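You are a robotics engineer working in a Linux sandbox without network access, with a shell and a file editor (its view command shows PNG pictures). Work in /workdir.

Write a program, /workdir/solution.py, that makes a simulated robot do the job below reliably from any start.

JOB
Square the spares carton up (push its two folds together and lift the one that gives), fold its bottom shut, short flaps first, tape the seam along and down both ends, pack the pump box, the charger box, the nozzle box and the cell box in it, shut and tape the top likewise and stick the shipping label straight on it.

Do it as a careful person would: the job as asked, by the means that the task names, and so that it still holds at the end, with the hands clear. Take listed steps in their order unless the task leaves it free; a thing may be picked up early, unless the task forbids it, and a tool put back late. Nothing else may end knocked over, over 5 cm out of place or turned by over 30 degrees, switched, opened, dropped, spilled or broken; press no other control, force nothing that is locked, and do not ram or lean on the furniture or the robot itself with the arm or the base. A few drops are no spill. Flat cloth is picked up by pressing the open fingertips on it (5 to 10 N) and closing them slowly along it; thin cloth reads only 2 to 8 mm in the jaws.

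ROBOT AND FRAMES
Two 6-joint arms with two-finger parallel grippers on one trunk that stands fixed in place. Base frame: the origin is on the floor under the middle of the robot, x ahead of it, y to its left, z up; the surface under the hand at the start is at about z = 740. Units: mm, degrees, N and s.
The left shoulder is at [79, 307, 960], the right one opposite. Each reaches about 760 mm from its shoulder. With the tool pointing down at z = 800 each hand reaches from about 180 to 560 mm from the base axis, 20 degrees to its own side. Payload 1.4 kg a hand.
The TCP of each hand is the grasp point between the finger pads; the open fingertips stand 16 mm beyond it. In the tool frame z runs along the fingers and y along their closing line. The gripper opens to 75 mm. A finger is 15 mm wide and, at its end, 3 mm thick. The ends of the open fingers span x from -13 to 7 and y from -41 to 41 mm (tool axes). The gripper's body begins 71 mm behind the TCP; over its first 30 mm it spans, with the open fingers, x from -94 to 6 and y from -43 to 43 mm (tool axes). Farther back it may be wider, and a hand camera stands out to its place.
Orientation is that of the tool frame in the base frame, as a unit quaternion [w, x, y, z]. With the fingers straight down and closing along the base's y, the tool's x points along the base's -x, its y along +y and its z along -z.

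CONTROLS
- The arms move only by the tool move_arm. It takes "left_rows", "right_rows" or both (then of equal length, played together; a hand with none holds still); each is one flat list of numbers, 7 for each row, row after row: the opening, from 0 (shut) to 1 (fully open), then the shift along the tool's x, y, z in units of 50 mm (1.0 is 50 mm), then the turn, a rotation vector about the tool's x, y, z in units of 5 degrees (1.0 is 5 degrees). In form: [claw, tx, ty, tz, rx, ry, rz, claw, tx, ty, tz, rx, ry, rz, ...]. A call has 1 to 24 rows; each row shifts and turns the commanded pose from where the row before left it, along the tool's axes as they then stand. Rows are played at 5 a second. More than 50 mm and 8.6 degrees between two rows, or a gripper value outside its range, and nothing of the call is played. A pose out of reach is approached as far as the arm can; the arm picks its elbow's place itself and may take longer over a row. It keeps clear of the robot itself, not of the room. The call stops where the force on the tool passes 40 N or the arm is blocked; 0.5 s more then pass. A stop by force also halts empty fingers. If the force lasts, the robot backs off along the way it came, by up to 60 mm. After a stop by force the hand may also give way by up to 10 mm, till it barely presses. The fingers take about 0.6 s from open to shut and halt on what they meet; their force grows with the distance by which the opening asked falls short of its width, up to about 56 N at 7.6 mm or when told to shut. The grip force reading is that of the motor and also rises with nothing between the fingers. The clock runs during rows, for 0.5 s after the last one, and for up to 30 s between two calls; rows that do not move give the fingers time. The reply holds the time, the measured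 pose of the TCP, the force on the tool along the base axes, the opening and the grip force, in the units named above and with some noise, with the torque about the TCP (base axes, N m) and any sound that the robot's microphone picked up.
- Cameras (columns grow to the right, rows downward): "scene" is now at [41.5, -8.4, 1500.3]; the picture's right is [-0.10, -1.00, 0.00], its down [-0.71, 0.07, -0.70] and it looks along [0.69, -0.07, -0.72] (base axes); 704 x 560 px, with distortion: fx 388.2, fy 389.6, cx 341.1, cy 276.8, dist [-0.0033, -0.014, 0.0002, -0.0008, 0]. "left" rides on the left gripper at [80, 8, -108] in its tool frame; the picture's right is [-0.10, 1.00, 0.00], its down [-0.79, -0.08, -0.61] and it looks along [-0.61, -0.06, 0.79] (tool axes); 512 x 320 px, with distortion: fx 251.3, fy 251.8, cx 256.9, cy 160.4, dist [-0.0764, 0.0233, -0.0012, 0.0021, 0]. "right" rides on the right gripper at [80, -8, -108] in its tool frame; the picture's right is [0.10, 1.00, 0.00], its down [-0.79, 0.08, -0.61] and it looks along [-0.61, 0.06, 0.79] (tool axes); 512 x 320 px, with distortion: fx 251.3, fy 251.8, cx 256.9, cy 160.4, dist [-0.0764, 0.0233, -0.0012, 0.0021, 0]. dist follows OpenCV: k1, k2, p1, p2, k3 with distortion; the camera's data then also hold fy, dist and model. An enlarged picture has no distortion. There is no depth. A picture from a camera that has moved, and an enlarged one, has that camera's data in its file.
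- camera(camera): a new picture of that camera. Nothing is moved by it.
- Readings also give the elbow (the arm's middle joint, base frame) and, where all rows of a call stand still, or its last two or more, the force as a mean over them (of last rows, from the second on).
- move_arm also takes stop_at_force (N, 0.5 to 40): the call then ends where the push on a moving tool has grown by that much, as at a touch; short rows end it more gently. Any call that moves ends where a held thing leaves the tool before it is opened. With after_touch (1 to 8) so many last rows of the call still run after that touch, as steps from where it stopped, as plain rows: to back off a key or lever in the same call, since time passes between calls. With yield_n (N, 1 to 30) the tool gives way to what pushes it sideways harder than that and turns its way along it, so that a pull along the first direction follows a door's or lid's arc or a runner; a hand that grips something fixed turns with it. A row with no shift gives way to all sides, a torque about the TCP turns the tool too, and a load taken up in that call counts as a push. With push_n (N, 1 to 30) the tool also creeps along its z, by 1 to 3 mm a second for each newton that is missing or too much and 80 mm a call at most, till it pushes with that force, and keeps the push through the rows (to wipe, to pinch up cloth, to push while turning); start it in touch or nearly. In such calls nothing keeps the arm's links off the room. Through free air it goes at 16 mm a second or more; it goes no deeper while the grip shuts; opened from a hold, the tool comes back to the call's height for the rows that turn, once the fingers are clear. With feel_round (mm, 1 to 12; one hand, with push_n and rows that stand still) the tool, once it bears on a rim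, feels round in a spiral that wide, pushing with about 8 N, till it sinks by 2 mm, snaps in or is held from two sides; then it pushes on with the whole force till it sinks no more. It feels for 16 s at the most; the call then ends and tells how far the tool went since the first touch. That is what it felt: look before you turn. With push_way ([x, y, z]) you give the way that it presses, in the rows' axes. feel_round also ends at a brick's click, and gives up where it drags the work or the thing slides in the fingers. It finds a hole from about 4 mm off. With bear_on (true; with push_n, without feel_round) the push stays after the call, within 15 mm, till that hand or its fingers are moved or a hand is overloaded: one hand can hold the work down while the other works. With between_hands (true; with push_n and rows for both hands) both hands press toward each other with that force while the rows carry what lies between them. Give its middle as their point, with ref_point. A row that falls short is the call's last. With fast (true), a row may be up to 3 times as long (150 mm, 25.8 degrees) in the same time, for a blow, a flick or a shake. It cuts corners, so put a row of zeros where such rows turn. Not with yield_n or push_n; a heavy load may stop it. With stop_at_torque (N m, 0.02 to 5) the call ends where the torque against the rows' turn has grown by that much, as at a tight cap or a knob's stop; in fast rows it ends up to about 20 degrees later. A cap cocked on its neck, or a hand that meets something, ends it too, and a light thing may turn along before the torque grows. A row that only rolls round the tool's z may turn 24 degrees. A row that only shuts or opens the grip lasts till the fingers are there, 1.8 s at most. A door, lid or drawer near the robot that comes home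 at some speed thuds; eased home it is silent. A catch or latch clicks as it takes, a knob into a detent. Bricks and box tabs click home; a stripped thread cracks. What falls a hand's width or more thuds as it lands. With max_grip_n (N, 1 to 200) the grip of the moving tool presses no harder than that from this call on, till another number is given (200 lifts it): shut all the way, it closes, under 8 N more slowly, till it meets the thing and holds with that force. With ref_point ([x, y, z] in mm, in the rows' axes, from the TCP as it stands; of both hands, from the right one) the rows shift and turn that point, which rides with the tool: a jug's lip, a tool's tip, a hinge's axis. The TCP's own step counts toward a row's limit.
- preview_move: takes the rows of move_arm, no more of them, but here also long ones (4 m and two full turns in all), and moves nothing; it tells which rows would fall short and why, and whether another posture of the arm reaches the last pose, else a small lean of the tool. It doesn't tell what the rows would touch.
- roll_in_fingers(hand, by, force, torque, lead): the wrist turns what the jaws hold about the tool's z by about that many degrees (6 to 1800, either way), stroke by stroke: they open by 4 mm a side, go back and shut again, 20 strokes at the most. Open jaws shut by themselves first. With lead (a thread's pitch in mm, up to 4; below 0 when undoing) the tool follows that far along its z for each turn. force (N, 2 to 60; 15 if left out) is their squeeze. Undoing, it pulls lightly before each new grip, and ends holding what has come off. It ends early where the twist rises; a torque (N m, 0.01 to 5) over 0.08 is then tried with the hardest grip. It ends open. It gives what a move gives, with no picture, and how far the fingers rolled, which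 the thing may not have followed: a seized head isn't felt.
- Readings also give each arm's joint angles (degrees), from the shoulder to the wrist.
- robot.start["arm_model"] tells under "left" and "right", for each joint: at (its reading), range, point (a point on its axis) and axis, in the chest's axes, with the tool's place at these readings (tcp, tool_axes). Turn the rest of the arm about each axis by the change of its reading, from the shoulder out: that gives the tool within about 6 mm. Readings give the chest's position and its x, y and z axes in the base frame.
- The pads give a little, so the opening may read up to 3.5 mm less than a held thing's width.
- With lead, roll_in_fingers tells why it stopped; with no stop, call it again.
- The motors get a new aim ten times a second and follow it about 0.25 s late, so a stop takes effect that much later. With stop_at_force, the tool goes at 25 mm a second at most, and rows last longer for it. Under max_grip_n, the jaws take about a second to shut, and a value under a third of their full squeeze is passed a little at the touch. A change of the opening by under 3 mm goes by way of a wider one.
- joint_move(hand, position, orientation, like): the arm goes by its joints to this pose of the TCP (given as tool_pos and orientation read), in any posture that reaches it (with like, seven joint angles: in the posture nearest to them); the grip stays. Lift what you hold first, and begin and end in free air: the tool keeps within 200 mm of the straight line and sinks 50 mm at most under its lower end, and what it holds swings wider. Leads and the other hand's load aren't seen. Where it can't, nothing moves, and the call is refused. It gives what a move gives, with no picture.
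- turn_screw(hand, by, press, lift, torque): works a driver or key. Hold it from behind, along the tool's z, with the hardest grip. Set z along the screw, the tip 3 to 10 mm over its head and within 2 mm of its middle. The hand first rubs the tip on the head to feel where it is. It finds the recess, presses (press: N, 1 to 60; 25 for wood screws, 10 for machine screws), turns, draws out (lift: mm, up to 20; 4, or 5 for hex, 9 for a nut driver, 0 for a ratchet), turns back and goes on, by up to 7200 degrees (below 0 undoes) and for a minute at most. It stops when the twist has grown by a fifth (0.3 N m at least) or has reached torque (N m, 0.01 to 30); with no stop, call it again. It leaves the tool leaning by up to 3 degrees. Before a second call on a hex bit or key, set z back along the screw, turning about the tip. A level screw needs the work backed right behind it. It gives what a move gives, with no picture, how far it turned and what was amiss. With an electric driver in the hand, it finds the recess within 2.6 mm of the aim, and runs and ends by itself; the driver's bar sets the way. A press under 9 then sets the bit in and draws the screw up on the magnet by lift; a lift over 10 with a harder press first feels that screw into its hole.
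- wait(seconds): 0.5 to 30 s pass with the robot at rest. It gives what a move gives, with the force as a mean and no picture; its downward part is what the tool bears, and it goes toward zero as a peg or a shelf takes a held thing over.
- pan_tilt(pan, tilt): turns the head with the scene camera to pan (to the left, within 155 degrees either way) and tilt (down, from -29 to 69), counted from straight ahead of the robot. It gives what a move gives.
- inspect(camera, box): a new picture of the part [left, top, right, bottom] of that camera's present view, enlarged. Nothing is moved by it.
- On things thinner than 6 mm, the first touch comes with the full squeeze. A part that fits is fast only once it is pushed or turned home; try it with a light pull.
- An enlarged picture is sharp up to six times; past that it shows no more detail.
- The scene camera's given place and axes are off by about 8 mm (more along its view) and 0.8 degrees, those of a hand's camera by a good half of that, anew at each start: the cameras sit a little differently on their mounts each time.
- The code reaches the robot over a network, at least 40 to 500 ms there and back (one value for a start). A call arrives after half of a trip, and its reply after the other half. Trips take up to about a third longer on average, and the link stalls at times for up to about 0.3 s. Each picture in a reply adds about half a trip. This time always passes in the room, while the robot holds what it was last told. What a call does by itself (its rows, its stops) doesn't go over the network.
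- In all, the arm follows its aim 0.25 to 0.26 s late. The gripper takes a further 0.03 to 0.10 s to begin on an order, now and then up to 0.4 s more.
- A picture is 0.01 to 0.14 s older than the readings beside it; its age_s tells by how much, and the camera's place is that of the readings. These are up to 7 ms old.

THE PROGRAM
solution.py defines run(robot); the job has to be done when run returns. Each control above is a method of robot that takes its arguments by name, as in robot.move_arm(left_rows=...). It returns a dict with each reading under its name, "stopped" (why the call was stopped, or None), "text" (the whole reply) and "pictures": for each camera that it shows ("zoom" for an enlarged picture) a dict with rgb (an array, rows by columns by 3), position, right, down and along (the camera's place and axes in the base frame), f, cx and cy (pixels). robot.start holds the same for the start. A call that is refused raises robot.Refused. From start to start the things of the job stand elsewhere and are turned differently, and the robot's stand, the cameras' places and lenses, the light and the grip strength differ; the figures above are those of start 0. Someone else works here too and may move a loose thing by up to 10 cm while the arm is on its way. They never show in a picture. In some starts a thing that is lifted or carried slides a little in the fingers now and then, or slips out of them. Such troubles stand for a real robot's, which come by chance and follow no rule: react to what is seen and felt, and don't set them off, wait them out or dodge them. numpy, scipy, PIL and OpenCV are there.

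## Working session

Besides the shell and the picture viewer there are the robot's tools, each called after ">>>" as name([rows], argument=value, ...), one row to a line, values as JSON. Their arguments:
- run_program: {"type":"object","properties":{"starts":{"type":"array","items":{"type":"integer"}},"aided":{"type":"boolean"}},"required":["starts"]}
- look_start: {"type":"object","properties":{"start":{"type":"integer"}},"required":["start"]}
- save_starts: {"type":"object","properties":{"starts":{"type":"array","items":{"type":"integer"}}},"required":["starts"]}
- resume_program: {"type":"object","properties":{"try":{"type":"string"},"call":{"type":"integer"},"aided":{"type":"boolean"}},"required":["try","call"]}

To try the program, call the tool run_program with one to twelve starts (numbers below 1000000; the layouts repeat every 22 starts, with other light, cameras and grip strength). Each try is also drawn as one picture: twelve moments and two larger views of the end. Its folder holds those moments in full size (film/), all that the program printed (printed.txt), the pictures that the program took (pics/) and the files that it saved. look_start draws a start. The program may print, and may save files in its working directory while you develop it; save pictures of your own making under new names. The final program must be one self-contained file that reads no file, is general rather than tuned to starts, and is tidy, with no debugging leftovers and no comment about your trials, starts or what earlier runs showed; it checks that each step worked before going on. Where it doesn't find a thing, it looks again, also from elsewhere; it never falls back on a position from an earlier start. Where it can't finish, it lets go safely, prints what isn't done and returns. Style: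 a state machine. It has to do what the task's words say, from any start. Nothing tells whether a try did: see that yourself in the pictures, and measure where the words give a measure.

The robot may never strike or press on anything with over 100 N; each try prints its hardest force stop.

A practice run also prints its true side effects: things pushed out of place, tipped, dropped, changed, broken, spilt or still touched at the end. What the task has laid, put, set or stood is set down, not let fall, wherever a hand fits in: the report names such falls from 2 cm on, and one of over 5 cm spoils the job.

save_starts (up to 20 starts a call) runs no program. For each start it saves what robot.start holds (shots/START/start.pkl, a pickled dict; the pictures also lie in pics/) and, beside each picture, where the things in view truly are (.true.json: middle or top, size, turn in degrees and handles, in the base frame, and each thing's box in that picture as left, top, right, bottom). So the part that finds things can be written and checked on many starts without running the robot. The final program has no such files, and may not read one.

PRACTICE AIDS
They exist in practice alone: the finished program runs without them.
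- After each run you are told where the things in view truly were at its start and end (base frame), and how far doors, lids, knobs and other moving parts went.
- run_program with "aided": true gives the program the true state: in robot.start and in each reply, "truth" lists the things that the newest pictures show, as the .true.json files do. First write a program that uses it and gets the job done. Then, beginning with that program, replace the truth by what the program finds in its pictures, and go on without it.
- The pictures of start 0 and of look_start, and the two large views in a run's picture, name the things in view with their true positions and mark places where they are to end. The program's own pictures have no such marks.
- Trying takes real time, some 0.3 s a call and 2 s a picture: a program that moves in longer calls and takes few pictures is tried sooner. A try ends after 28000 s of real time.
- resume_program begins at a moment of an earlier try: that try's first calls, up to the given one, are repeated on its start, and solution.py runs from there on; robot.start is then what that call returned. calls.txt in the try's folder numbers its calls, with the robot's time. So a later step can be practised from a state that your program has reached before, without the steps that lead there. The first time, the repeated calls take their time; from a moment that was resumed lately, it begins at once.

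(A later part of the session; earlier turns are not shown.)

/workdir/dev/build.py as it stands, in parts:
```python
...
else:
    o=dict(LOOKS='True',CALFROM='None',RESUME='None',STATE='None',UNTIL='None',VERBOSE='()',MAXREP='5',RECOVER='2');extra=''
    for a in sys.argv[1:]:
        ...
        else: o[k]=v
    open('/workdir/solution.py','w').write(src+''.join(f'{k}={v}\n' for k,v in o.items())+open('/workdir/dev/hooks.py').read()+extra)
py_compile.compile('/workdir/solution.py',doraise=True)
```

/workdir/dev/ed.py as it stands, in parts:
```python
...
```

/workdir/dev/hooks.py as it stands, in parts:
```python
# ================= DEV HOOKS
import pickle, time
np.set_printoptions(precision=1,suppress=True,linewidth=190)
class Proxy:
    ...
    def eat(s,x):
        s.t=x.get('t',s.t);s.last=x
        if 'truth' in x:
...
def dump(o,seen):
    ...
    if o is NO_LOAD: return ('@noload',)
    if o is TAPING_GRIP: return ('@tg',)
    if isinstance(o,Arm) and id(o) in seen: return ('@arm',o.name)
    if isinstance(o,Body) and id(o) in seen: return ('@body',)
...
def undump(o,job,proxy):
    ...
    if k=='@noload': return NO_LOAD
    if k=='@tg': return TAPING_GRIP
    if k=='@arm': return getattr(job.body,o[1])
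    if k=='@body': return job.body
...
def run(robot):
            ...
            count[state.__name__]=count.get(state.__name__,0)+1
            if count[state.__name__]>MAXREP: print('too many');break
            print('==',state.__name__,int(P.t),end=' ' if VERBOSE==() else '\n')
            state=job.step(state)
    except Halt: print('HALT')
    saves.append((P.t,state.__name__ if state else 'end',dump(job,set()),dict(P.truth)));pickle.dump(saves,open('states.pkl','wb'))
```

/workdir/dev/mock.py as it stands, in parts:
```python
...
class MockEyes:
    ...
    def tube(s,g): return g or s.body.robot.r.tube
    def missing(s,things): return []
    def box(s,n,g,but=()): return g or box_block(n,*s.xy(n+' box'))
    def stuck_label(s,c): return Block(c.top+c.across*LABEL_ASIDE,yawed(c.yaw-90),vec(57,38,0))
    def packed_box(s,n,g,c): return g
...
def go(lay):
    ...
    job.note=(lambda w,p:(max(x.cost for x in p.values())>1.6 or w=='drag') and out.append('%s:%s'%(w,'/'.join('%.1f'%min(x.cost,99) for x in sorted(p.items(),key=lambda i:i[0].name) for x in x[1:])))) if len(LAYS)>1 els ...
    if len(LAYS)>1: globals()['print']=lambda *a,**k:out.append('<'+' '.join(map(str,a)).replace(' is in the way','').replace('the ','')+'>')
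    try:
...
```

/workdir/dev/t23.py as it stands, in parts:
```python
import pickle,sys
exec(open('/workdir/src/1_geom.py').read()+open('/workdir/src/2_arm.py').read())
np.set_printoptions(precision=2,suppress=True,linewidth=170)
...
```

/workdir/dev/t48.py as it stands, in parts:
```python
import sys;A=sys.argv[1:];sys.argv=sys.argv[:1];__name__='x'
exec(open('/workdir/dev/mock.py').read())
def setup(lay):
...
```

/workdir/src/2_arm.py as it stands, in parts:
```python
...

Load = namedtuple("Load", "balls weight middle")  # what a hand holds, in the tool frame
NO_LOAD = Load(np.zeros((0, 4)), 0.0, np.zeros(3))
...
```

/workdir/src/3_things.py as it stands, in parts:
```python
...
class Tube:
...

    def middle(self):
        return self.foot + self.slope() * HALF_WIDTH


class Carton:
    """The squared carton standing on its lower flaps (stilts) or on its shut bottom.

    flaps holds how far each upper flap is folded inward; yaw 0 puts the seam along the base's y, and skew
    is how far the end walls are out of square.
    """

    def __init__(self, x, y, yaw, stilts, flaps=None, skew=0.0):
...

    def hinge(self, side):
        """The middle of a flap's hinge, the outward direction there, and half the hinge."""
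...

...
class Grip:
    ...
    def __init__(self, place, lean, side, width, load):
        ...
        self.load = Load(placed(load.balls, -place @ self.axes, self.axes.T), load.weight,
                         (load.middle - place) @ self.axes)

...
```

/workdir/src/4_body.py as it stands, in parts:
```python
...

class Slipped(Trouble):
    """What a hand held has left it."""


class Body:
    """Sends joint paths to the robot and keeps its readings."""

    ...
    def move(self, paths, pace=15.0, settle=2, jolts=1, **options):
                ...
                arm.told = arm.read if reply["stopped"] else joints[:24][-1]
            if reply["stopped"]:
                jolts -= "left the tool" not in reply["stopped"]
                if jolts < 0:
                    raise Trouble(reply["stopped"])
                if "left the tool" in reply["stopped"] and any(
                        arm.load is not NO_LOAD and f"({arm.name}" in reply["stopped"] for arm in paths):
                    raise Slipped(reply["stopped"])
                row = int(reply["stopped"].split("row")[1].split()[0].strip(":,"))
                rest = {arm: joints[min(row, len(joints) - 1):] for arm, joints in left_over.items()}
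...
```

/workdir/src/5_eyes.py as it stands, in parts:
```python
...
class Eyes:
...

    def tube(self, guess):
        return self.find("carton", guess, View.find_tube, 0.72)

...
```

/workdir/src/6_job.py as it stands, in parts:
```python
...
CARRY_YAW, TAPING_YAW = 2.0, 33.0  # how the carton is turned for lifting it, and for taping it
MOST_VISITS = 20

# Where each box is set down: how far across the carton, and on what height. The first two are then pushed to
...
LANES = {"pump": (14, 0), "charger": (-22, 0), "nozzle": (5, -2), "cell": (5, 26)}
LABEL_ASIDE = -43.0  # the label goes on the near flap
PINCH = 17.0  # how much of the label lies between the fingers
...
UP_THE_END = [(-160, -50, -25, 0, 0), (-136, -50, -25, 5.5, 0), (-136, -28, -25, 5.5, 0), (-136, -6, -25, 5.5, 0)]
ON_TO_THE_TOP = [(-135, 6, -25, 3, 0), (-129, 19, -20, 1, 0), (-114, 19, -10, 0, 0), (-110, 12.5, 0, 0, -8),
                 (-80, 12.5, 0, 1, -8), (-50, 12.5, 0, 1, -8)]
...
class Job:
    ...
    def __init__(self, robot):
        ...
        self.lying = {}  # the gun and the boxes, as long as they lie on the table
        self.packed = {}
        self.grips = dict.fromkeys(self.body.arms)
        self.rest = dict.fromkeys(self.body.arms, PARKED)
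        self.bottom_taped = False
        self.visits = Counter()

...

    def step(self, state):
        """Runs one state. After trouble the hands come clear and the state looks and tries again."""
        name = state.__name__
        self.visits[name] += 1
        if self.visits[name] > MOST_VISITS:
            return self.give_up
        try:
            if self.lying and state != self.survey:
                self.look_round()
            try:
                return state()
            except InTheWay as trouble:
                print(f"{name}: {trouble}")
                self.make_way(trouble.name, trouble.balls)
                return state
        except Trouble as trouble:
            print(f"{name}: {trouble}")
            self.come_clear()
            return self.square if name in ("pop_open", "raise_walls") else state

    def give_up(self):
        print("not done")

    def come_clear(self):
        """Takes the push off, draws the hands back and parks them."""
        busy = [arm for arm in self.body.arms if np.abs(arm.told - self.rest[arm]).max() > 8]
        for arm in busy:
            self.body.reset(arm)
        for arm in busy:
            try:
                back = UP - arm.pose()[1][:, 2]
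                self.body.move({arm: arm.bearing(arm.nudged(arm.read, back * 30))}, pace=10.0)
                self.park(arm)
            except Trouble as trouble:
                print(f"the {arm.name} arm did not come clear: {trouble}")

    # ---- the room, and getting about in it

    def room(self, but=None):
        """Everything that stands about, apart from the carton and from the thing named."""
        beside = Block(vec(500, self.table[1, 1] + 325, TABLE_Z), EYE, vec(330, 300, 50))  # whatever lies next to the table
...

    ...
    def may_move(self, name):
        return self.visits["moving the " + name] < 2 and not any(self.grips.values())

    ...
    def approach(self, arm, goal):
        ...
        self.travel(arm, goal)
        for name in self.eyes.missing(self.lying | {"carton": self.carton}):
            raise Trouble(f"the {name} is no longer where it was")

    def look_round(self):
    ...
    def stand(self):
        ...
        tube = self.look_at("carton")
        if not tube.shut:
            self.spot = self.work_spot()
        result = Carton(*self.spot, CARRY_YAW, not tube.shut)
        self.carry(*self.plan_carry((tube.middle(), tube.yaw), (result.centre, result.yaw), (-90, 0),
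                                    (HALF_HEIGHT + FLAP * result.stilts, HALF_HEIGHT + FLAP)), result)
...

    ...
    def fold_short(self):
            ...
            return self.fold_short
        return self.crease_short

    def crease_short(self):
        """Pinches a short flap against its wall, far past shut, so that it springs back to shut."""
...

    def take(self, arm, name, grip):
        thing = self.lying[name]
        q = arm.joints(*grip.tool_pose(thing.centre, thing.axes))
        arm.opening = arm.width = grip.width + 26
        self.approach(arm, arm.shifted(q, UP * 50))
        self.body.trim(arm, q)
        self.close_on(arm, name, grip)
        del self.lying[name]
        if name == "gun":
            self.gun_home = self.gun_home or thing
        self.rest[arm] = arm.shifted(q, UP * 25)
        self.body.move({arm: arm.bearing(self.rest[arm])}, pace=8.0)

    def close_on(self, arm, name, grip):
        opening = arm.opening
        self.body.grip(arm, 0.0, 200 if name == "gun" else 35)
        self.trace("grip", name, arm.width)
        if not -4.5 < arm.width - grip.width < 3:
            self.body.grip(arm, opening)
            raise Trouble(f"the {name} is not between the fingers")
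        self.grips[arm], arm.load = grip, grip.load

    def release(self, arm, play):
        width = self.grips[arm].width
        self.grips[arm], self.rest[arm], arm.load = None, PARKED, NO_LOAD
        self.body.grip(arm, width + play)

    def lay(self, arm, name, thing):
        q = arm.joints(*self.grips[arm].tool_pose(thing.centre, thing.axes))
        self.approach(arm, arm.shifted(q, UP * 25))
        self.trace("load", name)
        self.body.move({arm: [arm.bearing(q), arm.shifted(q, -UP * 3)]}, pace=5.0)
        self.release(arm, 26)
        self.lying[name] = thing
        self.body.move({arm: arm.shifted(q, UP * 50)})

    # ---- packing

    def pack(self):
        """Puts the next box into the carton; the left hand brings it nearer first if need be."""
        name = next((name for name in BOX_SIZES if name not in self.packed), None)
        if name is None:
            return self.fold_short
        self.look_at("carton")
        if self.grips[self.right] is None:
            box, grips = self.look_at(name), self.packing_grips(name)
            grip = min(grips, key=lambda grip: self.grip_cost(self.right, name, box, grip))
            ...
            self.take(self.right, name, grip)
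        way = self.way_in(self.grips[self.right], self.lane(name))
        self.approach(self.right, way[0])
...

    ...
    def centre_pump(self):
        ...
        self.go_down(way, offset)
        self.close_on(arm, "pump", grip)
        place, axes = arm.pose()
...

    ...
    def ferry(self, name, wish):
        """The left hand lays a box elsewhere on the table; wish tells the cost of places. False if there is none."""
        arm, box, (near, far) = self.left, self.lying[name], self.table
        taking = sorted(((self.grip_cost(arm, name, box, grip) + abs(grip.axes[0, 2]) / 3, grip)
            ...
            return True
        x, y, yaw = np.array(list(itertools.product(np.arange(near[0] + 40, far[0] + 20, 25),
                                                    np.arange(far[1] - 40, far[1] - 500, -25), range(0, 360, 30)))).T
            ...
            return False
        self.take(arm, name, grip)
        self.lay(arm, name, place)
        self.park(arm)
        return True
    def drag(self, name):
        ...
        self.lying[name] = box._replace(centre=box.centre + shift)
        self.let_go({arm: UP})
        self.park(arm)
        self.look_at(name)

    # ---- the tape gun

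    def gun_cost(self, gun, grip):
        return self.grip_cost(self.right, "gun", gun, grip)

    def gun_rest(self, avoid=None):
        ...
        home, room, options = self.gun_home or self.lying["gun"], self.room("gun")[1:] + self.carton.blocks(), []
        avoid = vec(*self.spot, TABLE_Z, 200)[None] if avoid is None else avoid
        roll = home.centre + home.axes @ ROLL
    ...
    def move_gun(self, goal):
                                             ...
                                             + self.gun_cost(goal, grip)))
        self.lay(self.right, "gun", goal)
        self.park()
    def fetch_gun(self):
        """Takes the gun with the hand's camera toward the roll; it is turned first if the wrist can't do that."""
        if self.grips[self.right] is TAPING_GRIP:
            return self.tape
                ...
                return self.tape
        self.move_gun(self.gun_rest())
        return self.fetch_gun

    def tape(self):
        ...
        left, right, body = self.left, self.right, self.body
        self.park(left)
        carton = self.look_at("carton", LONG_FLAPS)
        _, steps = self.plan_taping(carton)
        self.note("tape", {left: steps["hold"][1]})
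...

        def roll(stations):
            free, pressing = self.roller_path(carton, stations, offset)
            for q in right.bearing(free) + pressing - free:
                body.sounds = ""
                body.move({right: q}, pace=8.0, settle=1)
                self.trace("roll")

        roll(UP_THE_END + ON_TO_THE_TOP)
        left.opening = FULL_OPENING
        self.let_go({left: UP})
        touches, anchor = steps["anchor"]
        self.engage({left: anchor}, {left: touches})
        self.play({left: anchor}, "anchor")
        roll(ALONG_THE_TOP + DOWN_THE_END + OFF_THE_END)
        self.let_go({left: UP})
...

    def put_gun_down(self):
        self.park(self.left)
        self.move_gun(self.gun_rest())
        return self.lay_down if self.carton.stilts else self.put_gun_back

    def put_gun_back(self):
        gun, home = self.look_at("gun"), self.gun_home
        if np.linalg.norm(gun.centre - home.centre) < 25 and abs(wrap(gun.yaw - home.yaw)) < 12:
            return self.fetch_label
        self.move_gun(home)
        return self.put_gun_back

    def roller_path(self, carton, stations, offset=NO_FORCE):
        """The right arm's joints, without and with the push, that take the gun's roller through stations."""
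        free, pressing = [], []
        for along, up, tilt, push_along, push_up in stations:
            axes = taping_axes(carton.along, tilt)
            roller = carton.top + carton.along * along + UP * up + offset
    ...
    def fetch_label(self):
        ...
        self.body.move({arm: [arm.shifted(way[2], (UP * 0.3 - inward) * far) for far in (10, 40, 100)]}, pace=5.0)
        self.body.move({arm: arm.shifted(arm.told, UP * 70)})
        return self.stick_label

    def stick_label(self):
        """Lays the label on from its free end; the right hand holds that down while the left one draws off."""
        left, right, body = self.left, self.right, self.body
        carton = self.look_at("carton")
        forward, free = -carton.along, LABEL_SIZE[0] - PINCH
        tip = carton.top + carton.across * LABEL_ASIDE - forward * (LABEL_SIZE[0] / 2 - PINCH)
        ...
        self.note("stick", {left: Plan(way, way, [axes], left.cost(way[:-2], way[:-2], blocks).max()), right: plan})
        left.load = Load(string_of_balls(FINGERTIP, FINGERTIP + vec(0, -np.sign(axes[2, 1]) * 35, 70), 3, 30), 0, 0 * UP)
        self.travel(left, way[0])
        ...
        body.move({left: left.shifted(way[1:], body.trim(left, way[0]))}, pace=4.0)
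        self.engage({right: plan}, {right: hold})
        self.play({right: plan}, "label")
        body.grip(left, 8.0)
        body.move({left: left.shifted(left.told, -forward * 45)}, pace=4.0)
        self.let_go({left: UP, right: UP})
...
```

```bash
cd /workdir; export OMP_NUM_THREADS=1 OPENBLAS_NUM_THREADS=1; python3 - <<'E'
exec(open('dev/ed.py').read())
J=Ed('src/6_job.py')
J.rep('LABEL_ASIDE = -43.0  # the label goes on the near flap','LABEL_ASIDE = 43.0  # from the seam')
J.rep('''        self.grips = dict.fromkeys(self.body.arms)
''','''        self.held = {}  # for each hand that holds something
''').rep('''        self.bottom_taped = False
''','''        self.to_do = list(STEPS)
''')
J.rep('''MOST_VISITS = 20
''','''MOST_VISITS = 25
STEPS = ("square the carton up", "fold the bottom shut", "tape the bottom", "pack the boxes", "fold the top shut",
         "tape the top", "stick the label on")
Held = namedtuple("Held", "name grip origin")
''')
J.cut('''    def step(self, state):''','''    # ---- the room, and getting''','''    def step(self, state):
        """Runs one state. After trouble the hands come clear and the state looks and tries again."""
        name = state.__name__
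        self.visits[name] += 1
        if self.visits[name] > MOST_VISITS:
            return self.give_up()
        try:
            if self.lying and state != self.survey:
                self.look_round()
                self.lay_leftovers()
            try:
                return state()
            except InTheWay as trouble:
                print(f"{name}: {trouble}")
                self.make_way(trouble.name, trouble.balls)
                return state
        except (Trouble, self.body.robot.Refused) as trouble:
            print(f"{name}: {trouble}")
            self.come_clear()
            return self.square if name in ("pop_open", "raise_walls") else state

    def done(self, step):
        self.to_do = list(STEPS[STEPS.index(step) + 1:])

    def give_up(self):
        """Lays down what the hands hold and tells what is left undone."""
        for arm, held in list(self.held.items()):
            try:
                self.lay(arm, held.origin, check=False)
            except Trouble as trouble:
                print(f"the {held.name} is still in the {arm.name} hand: {trouble}")
        self.come_clear()
        print("Not done: " + "; ".join(self.to_do))

    def come_clear(self):
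        """Takes the push off, draws the hands back and parks them; what has slipped from them counts as lost."""
        for arm, held in list(self.held.items()):
            if arm.width < held.grip.width - 6:
                self.forget(arm)
                self.lying[held.name] = held.origin
                self.lost.add(held.name)
        busy = [arm for arm in self.body.arms if np.abs(arm.told - self.rest[arm]).max() > 8]
        for arm in busy:
            self.body.reset(arm)
        for arm in busy:
            try:
                back = UP - arm.pose()[1][:, 2]
                self.body.move({arm: arm.bearing(arm.nudged(arm.read, back * 30))}, pace=10.0)
                self.park(arm)
            except Trouble as trouble:
                print(f"the {arm.name} arm did not come clear: {trouble}")

    def lay_leftovers(self):
        """Lays down what a hand was carrying from one place on the table to another when trouble came."""
        if self.left in self.held:
            name, _, origin = self.held[self.left]
            self.ferry(name, lambda places: np.linalg.norm(places.centre - origin.centre, axis=-1) / 200)
        if self.right in self.held and self.held[self.right].grip in CARRYING_GRIPS:
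            self.move_gun(self.gun_rest())

''')
J.rep('''        self.packed = {}
''','''        self.lost = set()  # those of them that have to be looked for anew
        self.packed = {}
''')
J.rep("not any(self.grips.values())","not self.held")
J.rep('''        for name in self.eyes.missing(self.lying | {"carton": self.carton}):
            self.look_at(name)
''','''        for name in self.lost.union(self.eyes.missing(self.lying | {"carton": self.carton})):
            self.look_at(name)
            self.lost.discard(name)
''')
J.cut('''    def take(self, arm, name, grip):''','''    # ---- packing''','''    def take(self, arm, name, grip):
        thing = self.lying[name]
        q = arm.joints(*grip.tool_pose(thing.centre, thing.axes))
        arm.opening = arm.width = grip.width + 26
        self.approach(arm, arm.shifted(q, UP * 50))
        self.body.trim(arm, q)
        self.close_on(arm, Held(name, grip, thing))
        del self.lying[name]
        if name == "gun":
            self.gun_home = self.gun_home or thing
        self.rest[arm] = arm.shifted(q, UP * 25)
        self.body.move({arm: arm.bearing(self.rest[arm])}, pace=8.0)

    def close_on(self, arm, held):
        opening = arm.opening
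        self.body.grip(arm, 0.0, 200 if held.name == "gun" else 35)
        self.trace("grip", held.name, arm.width)
        if not -4.5 < arm.width - held.grip.width < 3:
            self.body.grip(arm, opening)
            raise Trouble(f"the {held.name} is not between the fingers")
        self.held[arm], arm.load = held, held.grip.load

    def forget(self, arm):
        self.rest[arm], arm.load = PARKED, NO_LOAD
        return self.held.pop(arm)

    def release(self, arm, play):
        self.body.grip(arm, self.forget(arm).grip.width + play)

    def lay(self, arm, place, check=True):
        """Sets what a hand holds down on the table."""
        name, grip, _ = self.held[arm]
        q = arm.joints(*grip.tool_pose(place.centre, place.axes))
        (self.approach if check else self.travel)(arm, arm.shifted(q, UP * 25))
        self.trace("load", name)
        self.body.move({arm: [arm.bearing(q), arm.shifted(q, -UP * 3)]}, pace=5.0)
        self.release(arm, 26)
        self.lying[name] = place
        self.body.move({arm: arm.shifted(q, UP * 50)})

''')
J.rep("        if self.grips[self.right] is None:\n            box, grips","        if self.right not in self.held:\n            box, grips")
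J.rep("self.way_in(self.grips[self.right], self.lane(name))","self.way_in(self.held[self.right].grip, self.lane(name))")
J.rep('''        if name is None:
            return self.fold_short''','''        if name is None:
            self.done("pack the boxes")
            return self.fold_short''')
J.rep('self.close_on(arm, "pump", grip)','self.close_on(arm, Held("pump", grip, pump))')
J.cut('''        arm, box, (near, far) = self.left, self.lying[name], self.table''','''        x, y, yaw = np.array(list(itertools.product(np.arange(near[0] + 40''','''        arm, (near, far) = self.left, self.table
        if arm in self.held:
            box, taking = self.held[arm].origin, [(0.0, self.held[arm].grip)]
        else:
            box = self.lying[name]
            taking = sorted(((self.grip_cost(arm, name, box, grip) + abs(grip.axes[0, 2]) / 3, grip)
                             for grip in leaning_grips(box)), key=lambda option: option[0])
        if taking[0][0] > 2.5 and self.visits["dragging the " + name] < 3:
            self.drag(name)
            return True
''')
J.rep('''        self.take(arm, name, grip)
        self.lay(arm, name, place)
''','''        if arm not in self.held:
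            self.take(arm, name, grip)
        self.lay(arm, place)
''')
J.rep("avoid = vec(*self.spot, TABLE_Z, 200)[None] if avoid is None else avoid","if avoid is None:\n            avoid = vec(*self.carton.middle()[:2], TABLE_Z, 200)[None]")
J.rep('''        if self.grips[self.right] is None:
            gun = self.lying["gun"]''','''        if self.right not in self.held:
            gun = self.lying["gun"]''').rep('self.lay(self.right, "gun", goal)','self.lay(self.right, goal)')
J.cut('''        if self.grips[self.right] is TAPING_GRIP:''','''        self.move_gun(self.gun_rest())
        return self.fetch_gun''','''        if self.right in self.held:
            return self.tape
        if self.gun_cost(self.look_at("gun"), TAPING_GRIP) < 1.5:
            self.take(self.right, "gun", TAPING_GRIP)
            return self.tape
''')
J.rep('''        self.park(left)
        carton = self.look_at("carton", LONG_FLAPS)
''','''        if right not in self.held:
            return self.fetch_gun
        self.park(left)
        carton = self.look_at("carton", LONG_FLAPS)
''')
J.cut('''        def roll(stations):''','''        left.opening = FULL_OPENING''','''        def roll(stations):
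            free, pressing = self.roller_path(carton, stations, offset)
            for q in right.bearing(free) + pressing - free:
                body.move({right: q}, pace=8.0, settle=1)
                self.trace("roll")

        roll(UP_THE_END[:2])
        body.sounds = ""
        roll(UP_THE_END[2:])
        if "rip" not in body.sounds:
            roll(OFF_THE_START)
            raise Trouble("the tape has not taken hold")
        roll(ON_TO_THE_TOP)
''')
J.rep('''ON_TO_THE_TOP = [''','''OFF_THE_START = [(-170, -6, -25, 0, 0)]
ON_TO_THE_TOP = [''')
J.cut('''    def put_gun_down(self):''','''    def put_gun_back''','''    def put_gun_down(self):
        self.park(self.left)
        if self.right in self.held:
            self.move_gun(self.gun_rest())
        return self.check_tape

    def check_tape(self):
        """A seam that is not taped from end to end and down the end in sight gets another strip."""
        carton = self.look_at("carton", LONG_FLAPS)
        if not self.eyes.taped(carton):
            print("the seam is not taped all along")
            return self.fold_long
        self.carton = carton.folded(**dict.fromkeys(SIDES, 90))
        self.done("tape the bottom" if carton.stilts else "tape the top")
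        return self.lay_down if carton.stilts else self.put_gun_back

''')
J.rep('''            return self.crease_short
        return self.fetch_gun''','''            return self.crease_short
        self.done("fold the bottom shut" if carton.stilts else "fold the top shut")
        return self.fetch_gun''')
J.rep('''        if not tube.shut:
            self.spot = self.work_spot()
''','''        if not tube.shut:
            self.done("square the carton up")
            self.spot = self.work_spot()
''')
J.rep('''        self.body.move({arm: arm.shifted(arm.told, UP * 70)})
        return self.stick_label
''','''        self.body.move({arm: arm.shifted(arm.told, UP * 70)})
        self.rest[arm] = arm.told
        if self.eyes.still_there(label):
            self.rest[arm] = PARKED
            raise Trouble("the label has stayed on the feeder")
        return self.stick_label
''')
J.cut('''        forward, free = -carton.along''','''        left.load = Load(string_of_balls(FINGERTIP''','''        forward, free, blocks = -carton.along, LABEL_SIZE[0] - PINCH, self.room() + carton.blocks()
        heights = vec(95, 70, 62, 54, 45, 35, 25, 16, 10)
        slack = np.minimum(24, free - np.sqrt(free ** 2 - heights ** 2))
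        axes = tool_axes(turn(np.cross(UP, forward), 24) @ forward, UP * np.sign(left.pose()[1][2, 1]))

        def plan(aside):
            tip = carton.top + carton.across * aside - forward * (LABEL_SIZE[0] / 2 - PINCH)
            way = left.joints(tip + heights[:, None] * UP + slack[:, None] * forward - axes @ FINGERTIP, axes)
            hold = [Touch(tip + forward * 70, -UP, -UP * 7, blocks)]
            return {left: Plan(way, way, [axes], left.cost(way[:-2], way[:-2], blocks).max()),
                    right: right.plan(hold, None, [thinned(left.balls(way[-1])[0])])}, hold

        plans, hold = roomiest(plan, zip((LABEL_ASIDE, -LABEL_ASIDE)))
        self.note("stick", plans)
        way = plans.pop(left).free
''')
J.rep('''        self.engage({right: plan}, {right: hold})
        self.play({right: plan}, "label")
        body.grip(left, 8.0)
''','''        self.engage(plans, {right: hold})
        self.play(plans, "label")
        self.rest[left] = PARKED
        body.grip(left, 8.0)
''')
J.rep('''        self.let_go({arm: UP})
        self.park()
        return None
''','''        self.let_go({arm: UP})
        self.park()
        return self.check_label

    def check_label(self):
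        carton = self.look_at("carton")
        skew = wrap(heading(self.eyes.stuck_label(carton).axes[:, 0]) - heading(carton.along), 180)
        print("The job is done." if abs(skew) < 5 else f"Not done: the label is {abs(skew):.0f} degrees askew.")
''')
T=Ed('src/3_things.py')
T.rep('''    def hinge(self, side):''','''    def middle(self):
        return self.centre

    def seam_patches(self):
        """Patches along the seam and down the left end, which the tape has to cover."""
        ends = [self.top + self.along * along for along in np.linspace(-112, 112, 5)]
        corner = self.top + self.along * (HALF_LENGTH + CARD / 2)
        return [sheet(a - self.across * 9, a + self.across * 9, b - a)
                for a, b in (*zip(ends, ends[1:]), (corner - UP * 8, corner - UP * 36))]

    def hinge(self, side):''')
Y=Ed('src/5_eyes.py')
Y.rep('''    def tube(self, guess):''','''    def taped(self, carton):
        view = self.view(np.vstack(carton.sheets()))
        return min(view.share(view.coloured("tape"), [patch]) for patch in carton.seam_patches()) > 0.3

    def still_there(self, label):
        view = self.view(box_corners(label))
        return view.share(view.filled(view.white()), [box_corners(label)]) > 0.5

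    def tube(self, guess):''')
B=Ed('src/4_body.py')
B.rep('''                if "left the tool" in reply["stopped"] and any(
                        arm.load is not NO_LOAD and f"({arm.name}" in reply["stopped"] for arm in paths):
                    raise Slipped(reply["stopped"])
''','')
B.rep('''            if reply["stopped"]:
                jolts''','''            if any(arm.width < arm.load.width - 6 for arm in self.arms):
                raise Trouble("what a hand held has slipped from it")
            if reply["stopped"]:
                jolts''')
B.cut("class Slipped","class Body","")
A=Ed('src/2_arm.py')
A.rep('''Load = namedtuple("Load", "balls weight middle")''','''Load = namedtuple("Load", "balls weight middle width", defaults=(0.0,))''')
T.rep("(load.middle - place) @ self.axes)","(load.middle - place) @ self.axes, width)")
M=Ed('dev/mock.py')
M.rep("    def missing(s,things): return []","    def missing(s,things): return []\n    def taped(s,c): return True\n    def still_there(s,c): return False")
H=Ed('dev/hooks.py')
H.rep("    if o is TAPING_GRIP: return ('@tg',)","    if o is TAPING_GRIP: return ('@tg',)\n    if isinstance(o,Grip) and o in CARRYING_GRIPS: return ('@cg',CARRYING_GRIPS.index(o))")
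H.rep("    if k=='@tg': return TAPING_GRIP","    if k=='@tg': return TAPING_GRIP\n    if k=='@cg': return CARRYING_GRIPS[o[1]]")
H.rep("    def missing(s,things):","""    def taped(s,c):
        r=Eyes.taped(s,c);v=s.dev_view;print('  tape',np.array([v.share(v.coloured('tape'),[p]) for p in c.seam_patches()]));return r
    def missing(s,things):""")
H.rep("import pickle, time","""import pickle, time, builtins
LOG=[]
def print(*a,**k):
    if not LOG: LOG.append(open('log.txt','w'))
    builtins.print(*a,**k,file=LOG[0],flush=True)
    t=' '.join(map(str,a))
    if len(a)==1 and t[:1] not in ' +-T' or t.startswith(('The ','  !! stop')) and 'left the tool' not in t: builtins.print(int(NOW[0]),t[:90])
NOW=[0]""")
H.rep("s.t=x.get('t',s.t);s.last=x","s.t=NOW[0]=x.get('t',s.t);s.last=x")
H.rep("    except Halt: print('HALT')","    except Halt: print('HALT')\n    except Exception: import traceback;print('CRASH',1);builtins.print(traceback.format_exc()[-600:])")
H.rep("if count[state.__name__]>MAXREP: print('too many');break","if count[state.__name__]>MAXREP+8*(state.__name__=='pack'): print('too many '+state.__name__);break")
M.rep("    if len(LAYS)>1: globals()","    globals()['print']=builtins.print\n    if len(LAYS)>1: globals()")
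Ed('dev/build.py').rep("MAXREP='5'","MAXREP='9'")
E
grep -n "self.grips\|Slipped" src/*.py; python3 dev/build.py RECOVER=3; timeout 575 python3 dev/mock.py  > /tmp/mock.txt 2>&1; sort -n /tmp/mock.txt | sed 's/<The job is done.>/OK/' | cut -c1-320
```

```text
0 [ 420. -250.] 870s 320calls 28cpu <raise_walls: cell> drag:0.0 carry:0.0/1.9 <tape: tape has not taken hold> <tape: tape has not taken hold> <tape: tape has not taken hold> <tape: tape has not taken hold> TROUBLE tape 
1 [ 387. -150.] 823s 311calls 26cpu square:1.8/0.1 <square: nozzle> square:1.8/0.1 <tape: tape has not taken hold> <tape: tape has not taken hold> <tape: tape has not taken hold> <tape: tape has not taken hold> TROUBLE tape 
2 [ 420. -250.] 870s 319calls 22cpu pop:13.1/0.4 <pop_open: charger> <tape: tape has not taken hold> <tape: tape has not taken hold> <tape: tape has not taken hold> <tape: tape has not taken hold> TROUBLE tape 
3 [ 420. -200.] 821s 308calls 18cpu <tape: tape has not taken hold> <tape: tape has not taken hold> <tape: tape has not taken hold> <tape: tape has not taken hold> TROUBLE tape 
4 [ 340. -150.] 833s 313calls 50cpu pop:1.2/4.5 <pop_open: gun> <square: pump> <tape: tape has not taken hold> <tape: tape has not taken hold> <tape: tape has not taken hold> <tape: tape has not taken hold> TROUBLE tape 
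5 [ 447. -150.] 832s 309calls 28cpu <tape: tape has not taken hold> <tape: tape has not taken hold> <tape: tape has not taken hold> <tape: tape has not taken hold> TROUBLE tape 
6 [ 439. -150.] 813s 304calls 24cpu <tape: tape has not taken hold> <tape: tape has not taken hold> <tape: tape has not taken hold> <tape: tape has not taken hold> TROUBLE tape 
7 [ 420. -190.] 873s 328calls 22cpu <raise_walls: nozzle> <square: charger> <tape: tape has not taken hold> <tape: tape has not taken hold> <tape: tape has not taken hold> <tape: tape has not taken hold> TROUBLE tape 
8 [ 420. -270.] 845s 307calls 17cpu carry:0.1/1.8 <tape: tape has not taken hold> <tape: tape has not taken hold> <tape: tape has not taken hold> <tape: tape has not taken hold> TROUBLE tape 
9 [ 462. -160.] 859s 319calls 21cpu pop:2.2/0.2 <pop_open: pump> <tape: tape has not taken hold> <tape: tape has not taken hold> <tape: tape has not taken hold> <tape: tape has not taken hold> TROUBLE tape 
10 [ 420. -150.] 806s 303calls 24cpu pop:0.5/4.7 <pop_open: gun> <tape: tape has not taken hold> <tape: tape has not taken hold> <tape: tape has not taken hold> <tape: tape has not taken hold> TROUBLE tape 
11 [ 420. -150.] 791s 298calls 16cpu <tape: tape has not taken hold> <tape: tape has not taken hold> <tape: tape has not taken hold> <tape: tape has not taken hold> TROUBLE tape 
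12 [ 420. -150.] 811s 306calls 26cpu <tape: tape has not taken hold> <tape: tape has not taken hold> <tape: tape has not taken hold> <tape: tape has not taken hold> TROUBLE tape 
13 [ 420. -150.] 833s 316calls 18cpu <pop_open: pump> <tape: tape has not taken hold> <tape: tape has not taken hold> <tape: tape has not taken hold> <tape: tape has not taken hold> TROUBLE tape 
14 [ 420. -150.] 833s 313calls 26cpu pop:16.3/0.3 <pop_open: pump> <tape: tape has not taken hold> <tape: tape has not taken hold> <tape: tape has not taken hold> <tape: tape has not taken hold> TROUBLE tape 
15 [ 420. -200.] 824s 308calls 17cpu <tape: tape has not taken hold> <tape: tape has not taken hold> <tape: tape has not taken hold> <tape: tape has not taken hold> TROUBLE tape 
16 [ 420. -250.] 865s 318calls 17cpu <square: charger> <tape: tape has not taken hold> <tape: tape has not taken hold> <tape: tape has not taken hold> <tape: tape has not taken hold> TROUBLE tape 
17 [ 334. -150.] 820s 310calls 34cpu <square: charger> <tape: tape has not taken hold> <tape: tape has not taken hold> <tape: tape has not taken hold> <tape: tape has not taken hold> TROUBLE tape 
18 [ 394. -150.] 807s 300calls 23cpu <tape: tape has not taken hold> <tape: tape has not taken hold> <tape: tape has not taken hold> <tape: tape has not taken hold> TROUBLE tape 
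19 [ 394. -200.] 824s 309calls 25cpu <tape: tape has not taken hold> <tape: tape has not taken hold> <tape: tape has not taken hold> <tape: tape has not taken hold> TROUBLE tape 
20 [ 420. -220.] 837s 308calls 20cpu <tape: tape has not taken hold> <tape: tape has not taken hold> <tape: tape has not taken hold> <tape: tape has not taken hold> TROUBLE tape 
21 [ 454. -150.] 819s 306calls 23cpu <tape: tape has not taken hold> <tape: tape has not taken hold> <tape: tape has not taken hold> <tape: tape has not taken hold> TROUBLE tape 
```

```bash
cd /workdir; ls; wc -l src/*.py; cat dev/build.py; cat dev/hooks.py
```

```text
__pycache__
dev
pics
runs
shots
solution.py
src
start0
   118 src/1_geom.py
   264 src/2_arm.py
   231 src/3_things.py
   110 src/4_body.py
   458 src/5_eyes.py
  1178 src/6_job.py
  2359 total
#!/usr/bin/env python3
"""build.py [final] [KEY=value ...]; at=RUN:state[:k] prints the call to resume from"""
import sys,glob,pickle,py_compile,os
src=''.join(open(f).read() for f in sorted(glob.glob('/workdir/src/[0-9]*.py')))
if 'final' in sys.argv:
    open('/workdir/solution.py','w').write(src.rstrip()+'\n')
else:
    o=dict(LOOKS='True',CALFROM='None',RESUME='None',STATE='None',UNTIL='None',VERBOSE='()',MAXREP='9',RECOVER='2');extra=''
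    for a in sys.argv[1:]:
        k,v=a.split('=',1)
        if k=='at':
            run,st,*n=v.split(':');run=os.path.basename(glob.glob('/workdir/runs/'+run+'*')[0])
            t=[x[0] for x in pickle.load(open(f'/workdir/runs/{run}/states.pkl','rb')) if x[1]==st][int(n[0]) if n else 0]
            c=[l.split() for l in open(f'/workdir/runs/{run}/calls.txt')];c=[x for x in c if x and x[0].isdigit() and float(x[1])<=t+0.051]
            print('resume',run,'call',c[-1][0],c[-1][1],t);o['RESUME']=repr(run)
        elif k=='x': extra+=open('/workdir/dev/'+v).read()
        elif k in('STATE','UNTIL','CALFROM'): o[k]=repr(v)
        elif k=='VERBOSE': o[k]='True' if v=='1' else repr(tuple(v.split(',')))
        else: o[k]=v
    open('/workdir/solution.py','w').write(src+''.join(f'{k}={v}\n' for k,v in o.items())+open('/workdir/dev/hooks.py').read()+extra)
py_compile.compile('/workdir/solution.py',doraise=True)
# ================= DEV HOOKS
import pickle, time, builtins
LOG=[]
def print(*a,**k):
    if not LOG: LOG.append(open('log.txt','w'))
    builtins.print(*a,**k,file=LOG[0],flush=True)
    t=' '.join(map(str,a))
    if len(a)==1 and t[:1] not in ' +-T' or t.startswith(('The ','  !! stop')) and 'left the tool' not in t: builtins.print(int(NOW[0]),t[:90])
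NOW=[0]
np.set_printoptions(precision=1,suppress=True,linewidth=190)
class Proxy:
    def __init__(s,r): s.r=r;s.start=r.start;s.Refused=r.Refused;s.truth={};s.t=r.start.get('t',0);s.n=0;s.last=r.start;s.eat(r.start)
    def eat(s,x):
        s.t=NOW[0]=x.get('t',s.t);s.last=x
        if 'truth' in x:
            T=x['truth'];T=T['things'] if isinstance(T,dict) else T
            s.fresh=set()
            for t in T: s.truth[t['name']]=dict(t,at=s.t)
        if x.get('stopped'): print('  !! stop',s.t,x['stopped'][:75],x.get('left_contact_force'),x.get('right_contact_force'))
        for l in x.get('text','').split('\n'):
            if 'out of reach' in l: print('  !!',l[:200])
        return x
    def __getattr__(s,k):
        f=getattr(s.r,k)
        def g(**kw): s.n+=1;return s.eat(f(**kw))
        return g
def dump(o,seen):
    if isinstance(o,(Proxy,)): return ('@proxy',)
    if isinstance(o,View): return None
    if o is NO_LOAD: return ('@noload',)
    if o is TAPING_GRIP: return ('@tg',)
    if isinstance(o,Grip) and o in CARRYING_GRIPS: return ('@cg',CARRYING_GRIPS.index(o))
    if isinstance(o,Arm) and id(o) in seen: return ('@arm',o.name)
    if isinstance(o,Body) and id(o) in seen: return ('@body',)
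    if isinstance(o,tuple) and hasattr(o,'_fields'): return ('@nt',type(o).__name__,[dump(v,seen) for v in o])
    if isinstance(o,Counter): return o
    if isinstance(o,dict): return ('@dict',[(dump(k,seen),dump(v,seen)) for k,v in o.items()])
    if isinstance(o,(list,tuple)): return ('@'+type(o).__name__,[dump(v,seen) for v in o])
    if type(o).__module__==Job.__module__ and hasattr(o,'__dict__'):
        seen.add(id(o));return ('@obj',type(o).__name__,{k:dump(v,seen) for k,v in o.__dict__.items()})
    return o
def undump(o,job,proxy):
    if not(isinstance(o,tuple) and o and isinstance(o[0],str) and o[0][0]=='@'): return o
    u=lambda v:undump(v,job,proxy);k=o[0]
    if k=='@proxy': return proxy
    if k=='@noload': return NO_LOAD
    if k=='@tg': return TAPING_GRIP
    if k=='@cg': return CARRYING_GRIPS[o[1]]
    if k=='@arm': return getattr(job.body,o[1])
    if k=='@body': return job.body
    if k=='@nt': return globals()[o[1]](*map(u,o[2]))
    if k=='@dict': return {u(a):u(b) for a,b in o[1]}
    if k=='@list': return [u(v) for v in o[1]]
    if k=='@tuple': return tuple(u(v) for v in o[1])
    C=globals()[o[1]]
    x={'Job':job,'DevJob':job,'Body':job.body,'Eyes':job.eyes,'DevEyes':job.eyes}.get(o[1]) or (getattr(job.body,o[2]['name']) if o[1]=='Arm' else C.__new__(C))
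    for a,b in o[2].items(): setattr(x,a,u(b))
    return x
def tval(P,n):
    t=P.truth.get(n);return t
def true_carton(P,guess):
    t={k[14:]:v for k,v in P.truth.items() if k.startswith('spares carton') and 'centre' in v};c=lambda n:vec(*t[n]['centre'])
    if isinstance(guess,Tube):
        w=max((k for k in t if k.endswith('wall')),key=lambda k:t[k]['at']);ang=t[w]['now'] if 'back' not in w else 180-t[w]['now']
        if guess.shut:
            f=t[''];yaw=guess.yaw+wrap(f['yaw']+90-guess.yaw,90);return Tube(*c('')[:2],yaw,90,True)
        if '' in t: return Tube(*c('')[:2],t['']['yaw']+90,ang)
        k=Tube(0,0,heading(c('left top flap')-c('left bottom flap')),ang)
        return Tube(*(c('back wall')-k.slope()*2*HALF_WIDTH)[:2],k.yaw,ang)
    up='top' if not guess.stilts else 'bottom';new=max(v['at'] for v in t.values())
    if t['']['at']<new-0.01: print('   (front wall is old)')
    yaw=guess.yaw+wrap(t['']['yaw']+90-guess.yaw,180);ex=yawed(yaw)[:,0];m=1 if (c('')-guess.centre)@ex<0 else -1
    C=c('')+ex*m*HALF_WIDTH;names={'left':'left','right':'right','front':'near' if m>0 else 'far','back':'far' if m>0 else 'near'}
    fl=dict(guess.flaps)
    for k,n in names.items():
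        if f'{k} {up} flap' in t: fl[n]=t[f'{k} {up} flap']['now']
    return Carton(*C[:2],yaw,guess.stilts,fl)
def cstr(c):
    if isinstance(c,Tube): return 'tube %s yaw %.1f ang %.1f'%(c.foot[:2],c.yaw,c.angle)
    return 'carton %s yaw %.1f '%(c.centre[:2],c.yaw)+' '.join('%s %.0f'%(k[0],v) for k,v in c.flaps.items())
def brief(P):
    t={k[14:]:v for k,v in P.truth.items() if k.startswith('spares carton') and 'centre' in v}
    if not t: return ''
    new=max(v['at'] for v in t.values());t={k:v for k,v in t.items() if v['at']==new}
    s=' '.join('%s=%g'%(''.join(w[0] for w in k.split()),v['now']) for k,v in sorted(t.items()) if 'now' in v and abs(v['now'])>2.5 and k not in('back wall','right wall'))
    f=t.get('');return (('%s y%g t%g '%(f['centre'],f['yaw'],f['tilt'])) if f else '')+s+(' (old)' if new<P.t-0.01 else '')
def cs(c): return np.r_[c.foot[:2],c.yaw,c.angle] if isinstance(c,Tube) else np.r_[c.centre[:2],c.yaw,list(c.flaps.values())]
class DevEyes(Eyes):
    def tr(s,n):
        P=s.body.robot;t=P.truth.get(n);return t if t and t['at']>=P.t-0.01 else None
    def err(s,n,c,yaw,dy=0,per=180):
        t=s.tr(n);return '%s(%.0f %.0f %.0f%s)'%(n[:3],*(c[:2]-vec(*t['centre'][:2])),wrap(yaw-t['yaw']-dy,per),' TILT%g'%t['tilt'] if t.get('tilt') else '') if t else '%s[%.0f %.0f %.0f]'%(n[:3],*c[:2],yaw)
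    def view(s,*a,**k):
        v=Eyes.view(s,*a,**k);s.dev_view=v;return v
    def table(s):
        r=Eyes.table(s);print('  table',vec(*r[0]),r[1].ravel(),end=' ');return r
    def label(s,g): l=Eyes.label(s,g);print(s.err('shipping label',l.centre,heading(l.axes[:,0]),90,360),end=' ');return l
    def stuck_label(s,c):
        l=Eyes.stuck_label(s,c);print('  label',(l.centre-c.top)@c.axes,'%.1f'%wrap(heading(l.axes[:,0])-c.yaw-90,180),s.err('shipping label',l.centre,heading(l.axes[:,0]),90));return l
    def gun(s,g): r=Eyes.gun(s,g);print(s.err('red tape gun',r.centre,r.yaw,0,360),end=' ');return r
    def box(s,n,g,but=()): r=Eyes.box(s,n,g,but);print(s.err(n+' box',r.centre,heading(r.axes[:,0])),end='\n' if n=='cell' else ' ');return r
    def packed_box(s,n,g,c):
        r=Eyes.packed_box(s,n,g,c);print('  packed',r and s.err(n+' box',r.centre,heading(r.axes[:,0])));return r
    def told(s,g,c):
        try: e='err %s'%(cs(c)-cs(true_carton(s.body.robot,g or c))).round().astype(int)
        except Exception: e=''
        print('  see',cstr(c),e,end='\n' if g else ' ')
        if LOOKS: pickle.dump((dump(g,set()),dump(c,set()),dict(s.body.robot.truth),s.mount,s.tone,s.body.robot.last['pictures']['zoom'],s.dev_view.clear.astype(np.uint8)),open('see_%06.1f.pkl'%s.body.robot.t,'wb'))
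        return c
    def carton(s,g,loose=()): return s.told(g,Eyes.carton(s,g,loose))
    def tube(s,g): return s.told(g,Eyes.tube(s,g))
    def sight(s,arm,on_table=False):
        p=arm.tip();ok=Eyes.sight(s,arm,on_table);d=np.linalg.norm(arm.tip()-p);print(('T' if on_table else '+') if ok else '-',end='%.1f'%d if d>.5 else '');return ok
    def taped(s,c):
        r=Eyes.taped(s,c);v=s.dev_view;print('  tape',np.array([v.share(v.coloured('tape'),[p]) for p in c.seam_patches()]));return r
    def missing(s,things):
        r=Eyes.missing(s,things)
        if r: print('  missing',r)
        return r
    def calibrate(s):
        m=Eyes.calibrate(s);print(' cal %d'%m,s.mount,*(['%s %s %s'%(a.base-Arm(a.name).base,rotation_vector(a.tilt)[:2],a.offsets) for a in s.body.arms] if s.sightings[-1][-1] else []));return m
class Halt(Exception): pass
class DevJob(Job):
    def come_clear(s):
        s.troubles=getattr(s,'troubles',0)+1
        if s.troubles>RECOVER: raise Halt()
        Job.come_clear(s)
    def note(s,what,plans):
        print('  plan',what,' '.join('%s %.2f (%d,%d)-(%d,%d)'%(a.name[0],p.cost,*[v for R in(p.axes[0],p.axes[-1]) for v in(heading(R[:,2]),-math.degrees(math.asin(R[2,2]*.99999)))]) for a,p in plans.items()))
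    def trace(s,*w):
        if w[0]=='gun':
            s.body.take(s.body.robot.camera(camera='scene'));A=s.right;o,G=TAPING_GRIP.thing_pose(*A.pose());t=s.eyes.tr('red tape gun')
            if t: print('  gun true-model',(vec(*t['centre'])-o)@s.carton.axes,{k:v for k,v in t.items() if k in('tilt','yaw','handles')},'model',heading(G[:,0]),math.degrees(math.acos(G[2,2])))
            return
        if w[0]=='roll':
            if VERBOSE is not True and 'roll' not in VERBOSE: return
            A=s.right;o,G=TAPING_GRIP.thing_pose(*A.pose());ro=o+G@ROLLER;c=s.carton;t=s.body.robot.truth['red tape gun']
            print('    roll',(ro-c.top)@c.axes,'t %.0f'%math.degrees(math.atan2(-G[:,0]@c.along,-G[2,0])),'F',A.push(ro)@c.axes,'d',(vec(*t['centre'])-o)@c.axes if t['at']==s.body.robot.t else '',s.body.sounds[:30],brief(s.body.robot)[:26]);return
        if w[0] in('grip','set','load') and w[1]!='gun' and (VERBOSE is True or w[0] in VERBOSE):
            A=[a for a in s.body.arms if np.abs(a.told-PARKED).max()>8][-1];t=s.body.robot.truth.get(w[1]+' box');p,R=A.pose()
            if t: print('   ',*w,'tcp',p,'box-in-tool',(vec(*t['centre'])-p)@R,'dyaw %.1f'%wrap(t['yaw']-heading(R[:,0]),180),'tilt',t.get('tilt'),'F',A.push(p),'' if t['at']==s.body.robot.t else 'old')
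            return
        if VERBOSE is True or w[0] in VERBOSE: print('   ',*['%.1f'%x if isinstance(x,float) else x for x in w],*['%s%s'%(a.name[0],a.push(a.tip())) for a in s.body.arms if np.abs(a.told-PARKED).max()>8],brief(s.body.robot))
def patch(job):
    if CALFROM:
        d=pickle.load(open(CALFROM,'rb'));job.eyes.sightings=[(getattr(job.body,s[0]),*s[1:]) for s in d];job.eyes.calibrate()
    job.eyes.head=None;job.eyes.turn_head(HEAD)
def run(robot):
    P=Proxy(robot);job=DevJob(P)
    job.eyes=DevEyes(job.body)
    state=job.start;saves=[]
    if RESUME:
        saves=[x for x in pickle.load(open(f'/workdir/runs/{RESUME}/states.pkl','rb')) if x[0]<=P.t+0.05]
        t,name,d,truth=saves.pop();undump(d,job,P);P.truth=truth|P.truth;state=getattr(job,STATE or name);job.body.take(robot.start);patch(job);print('resume',t,P.t,name)
    n=0;count={}
    try:
        while state and state.__name__!=UNTIL:
            saves.append((P.t,state.__name__,dump(job,set()),dict(P.truth)));pickle.dump(saves,open('states.pkl','wb'))
            count[state.__name__]=count.get(state.__name__,0)+1
            if count[state.__name__]>MAXREP+8*(state.__name__=='pack'): print('too many '+state.__name__);break
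            print('==',state.__name__,int(P.t),end=' ' if VERBOSE==() else '\n')
            state=job.step(state)
    except Halt: print('HALT')
    except Exception: import traceback;print('CRASH',1);builtins.print(traceback.format_exc()[-600:])
    saves.append((P.t,state.__name__ if state else 'end',dump(job,set()),dict(P.truth)));pickle.dump(saves,open('states.pkl','wb'))
```

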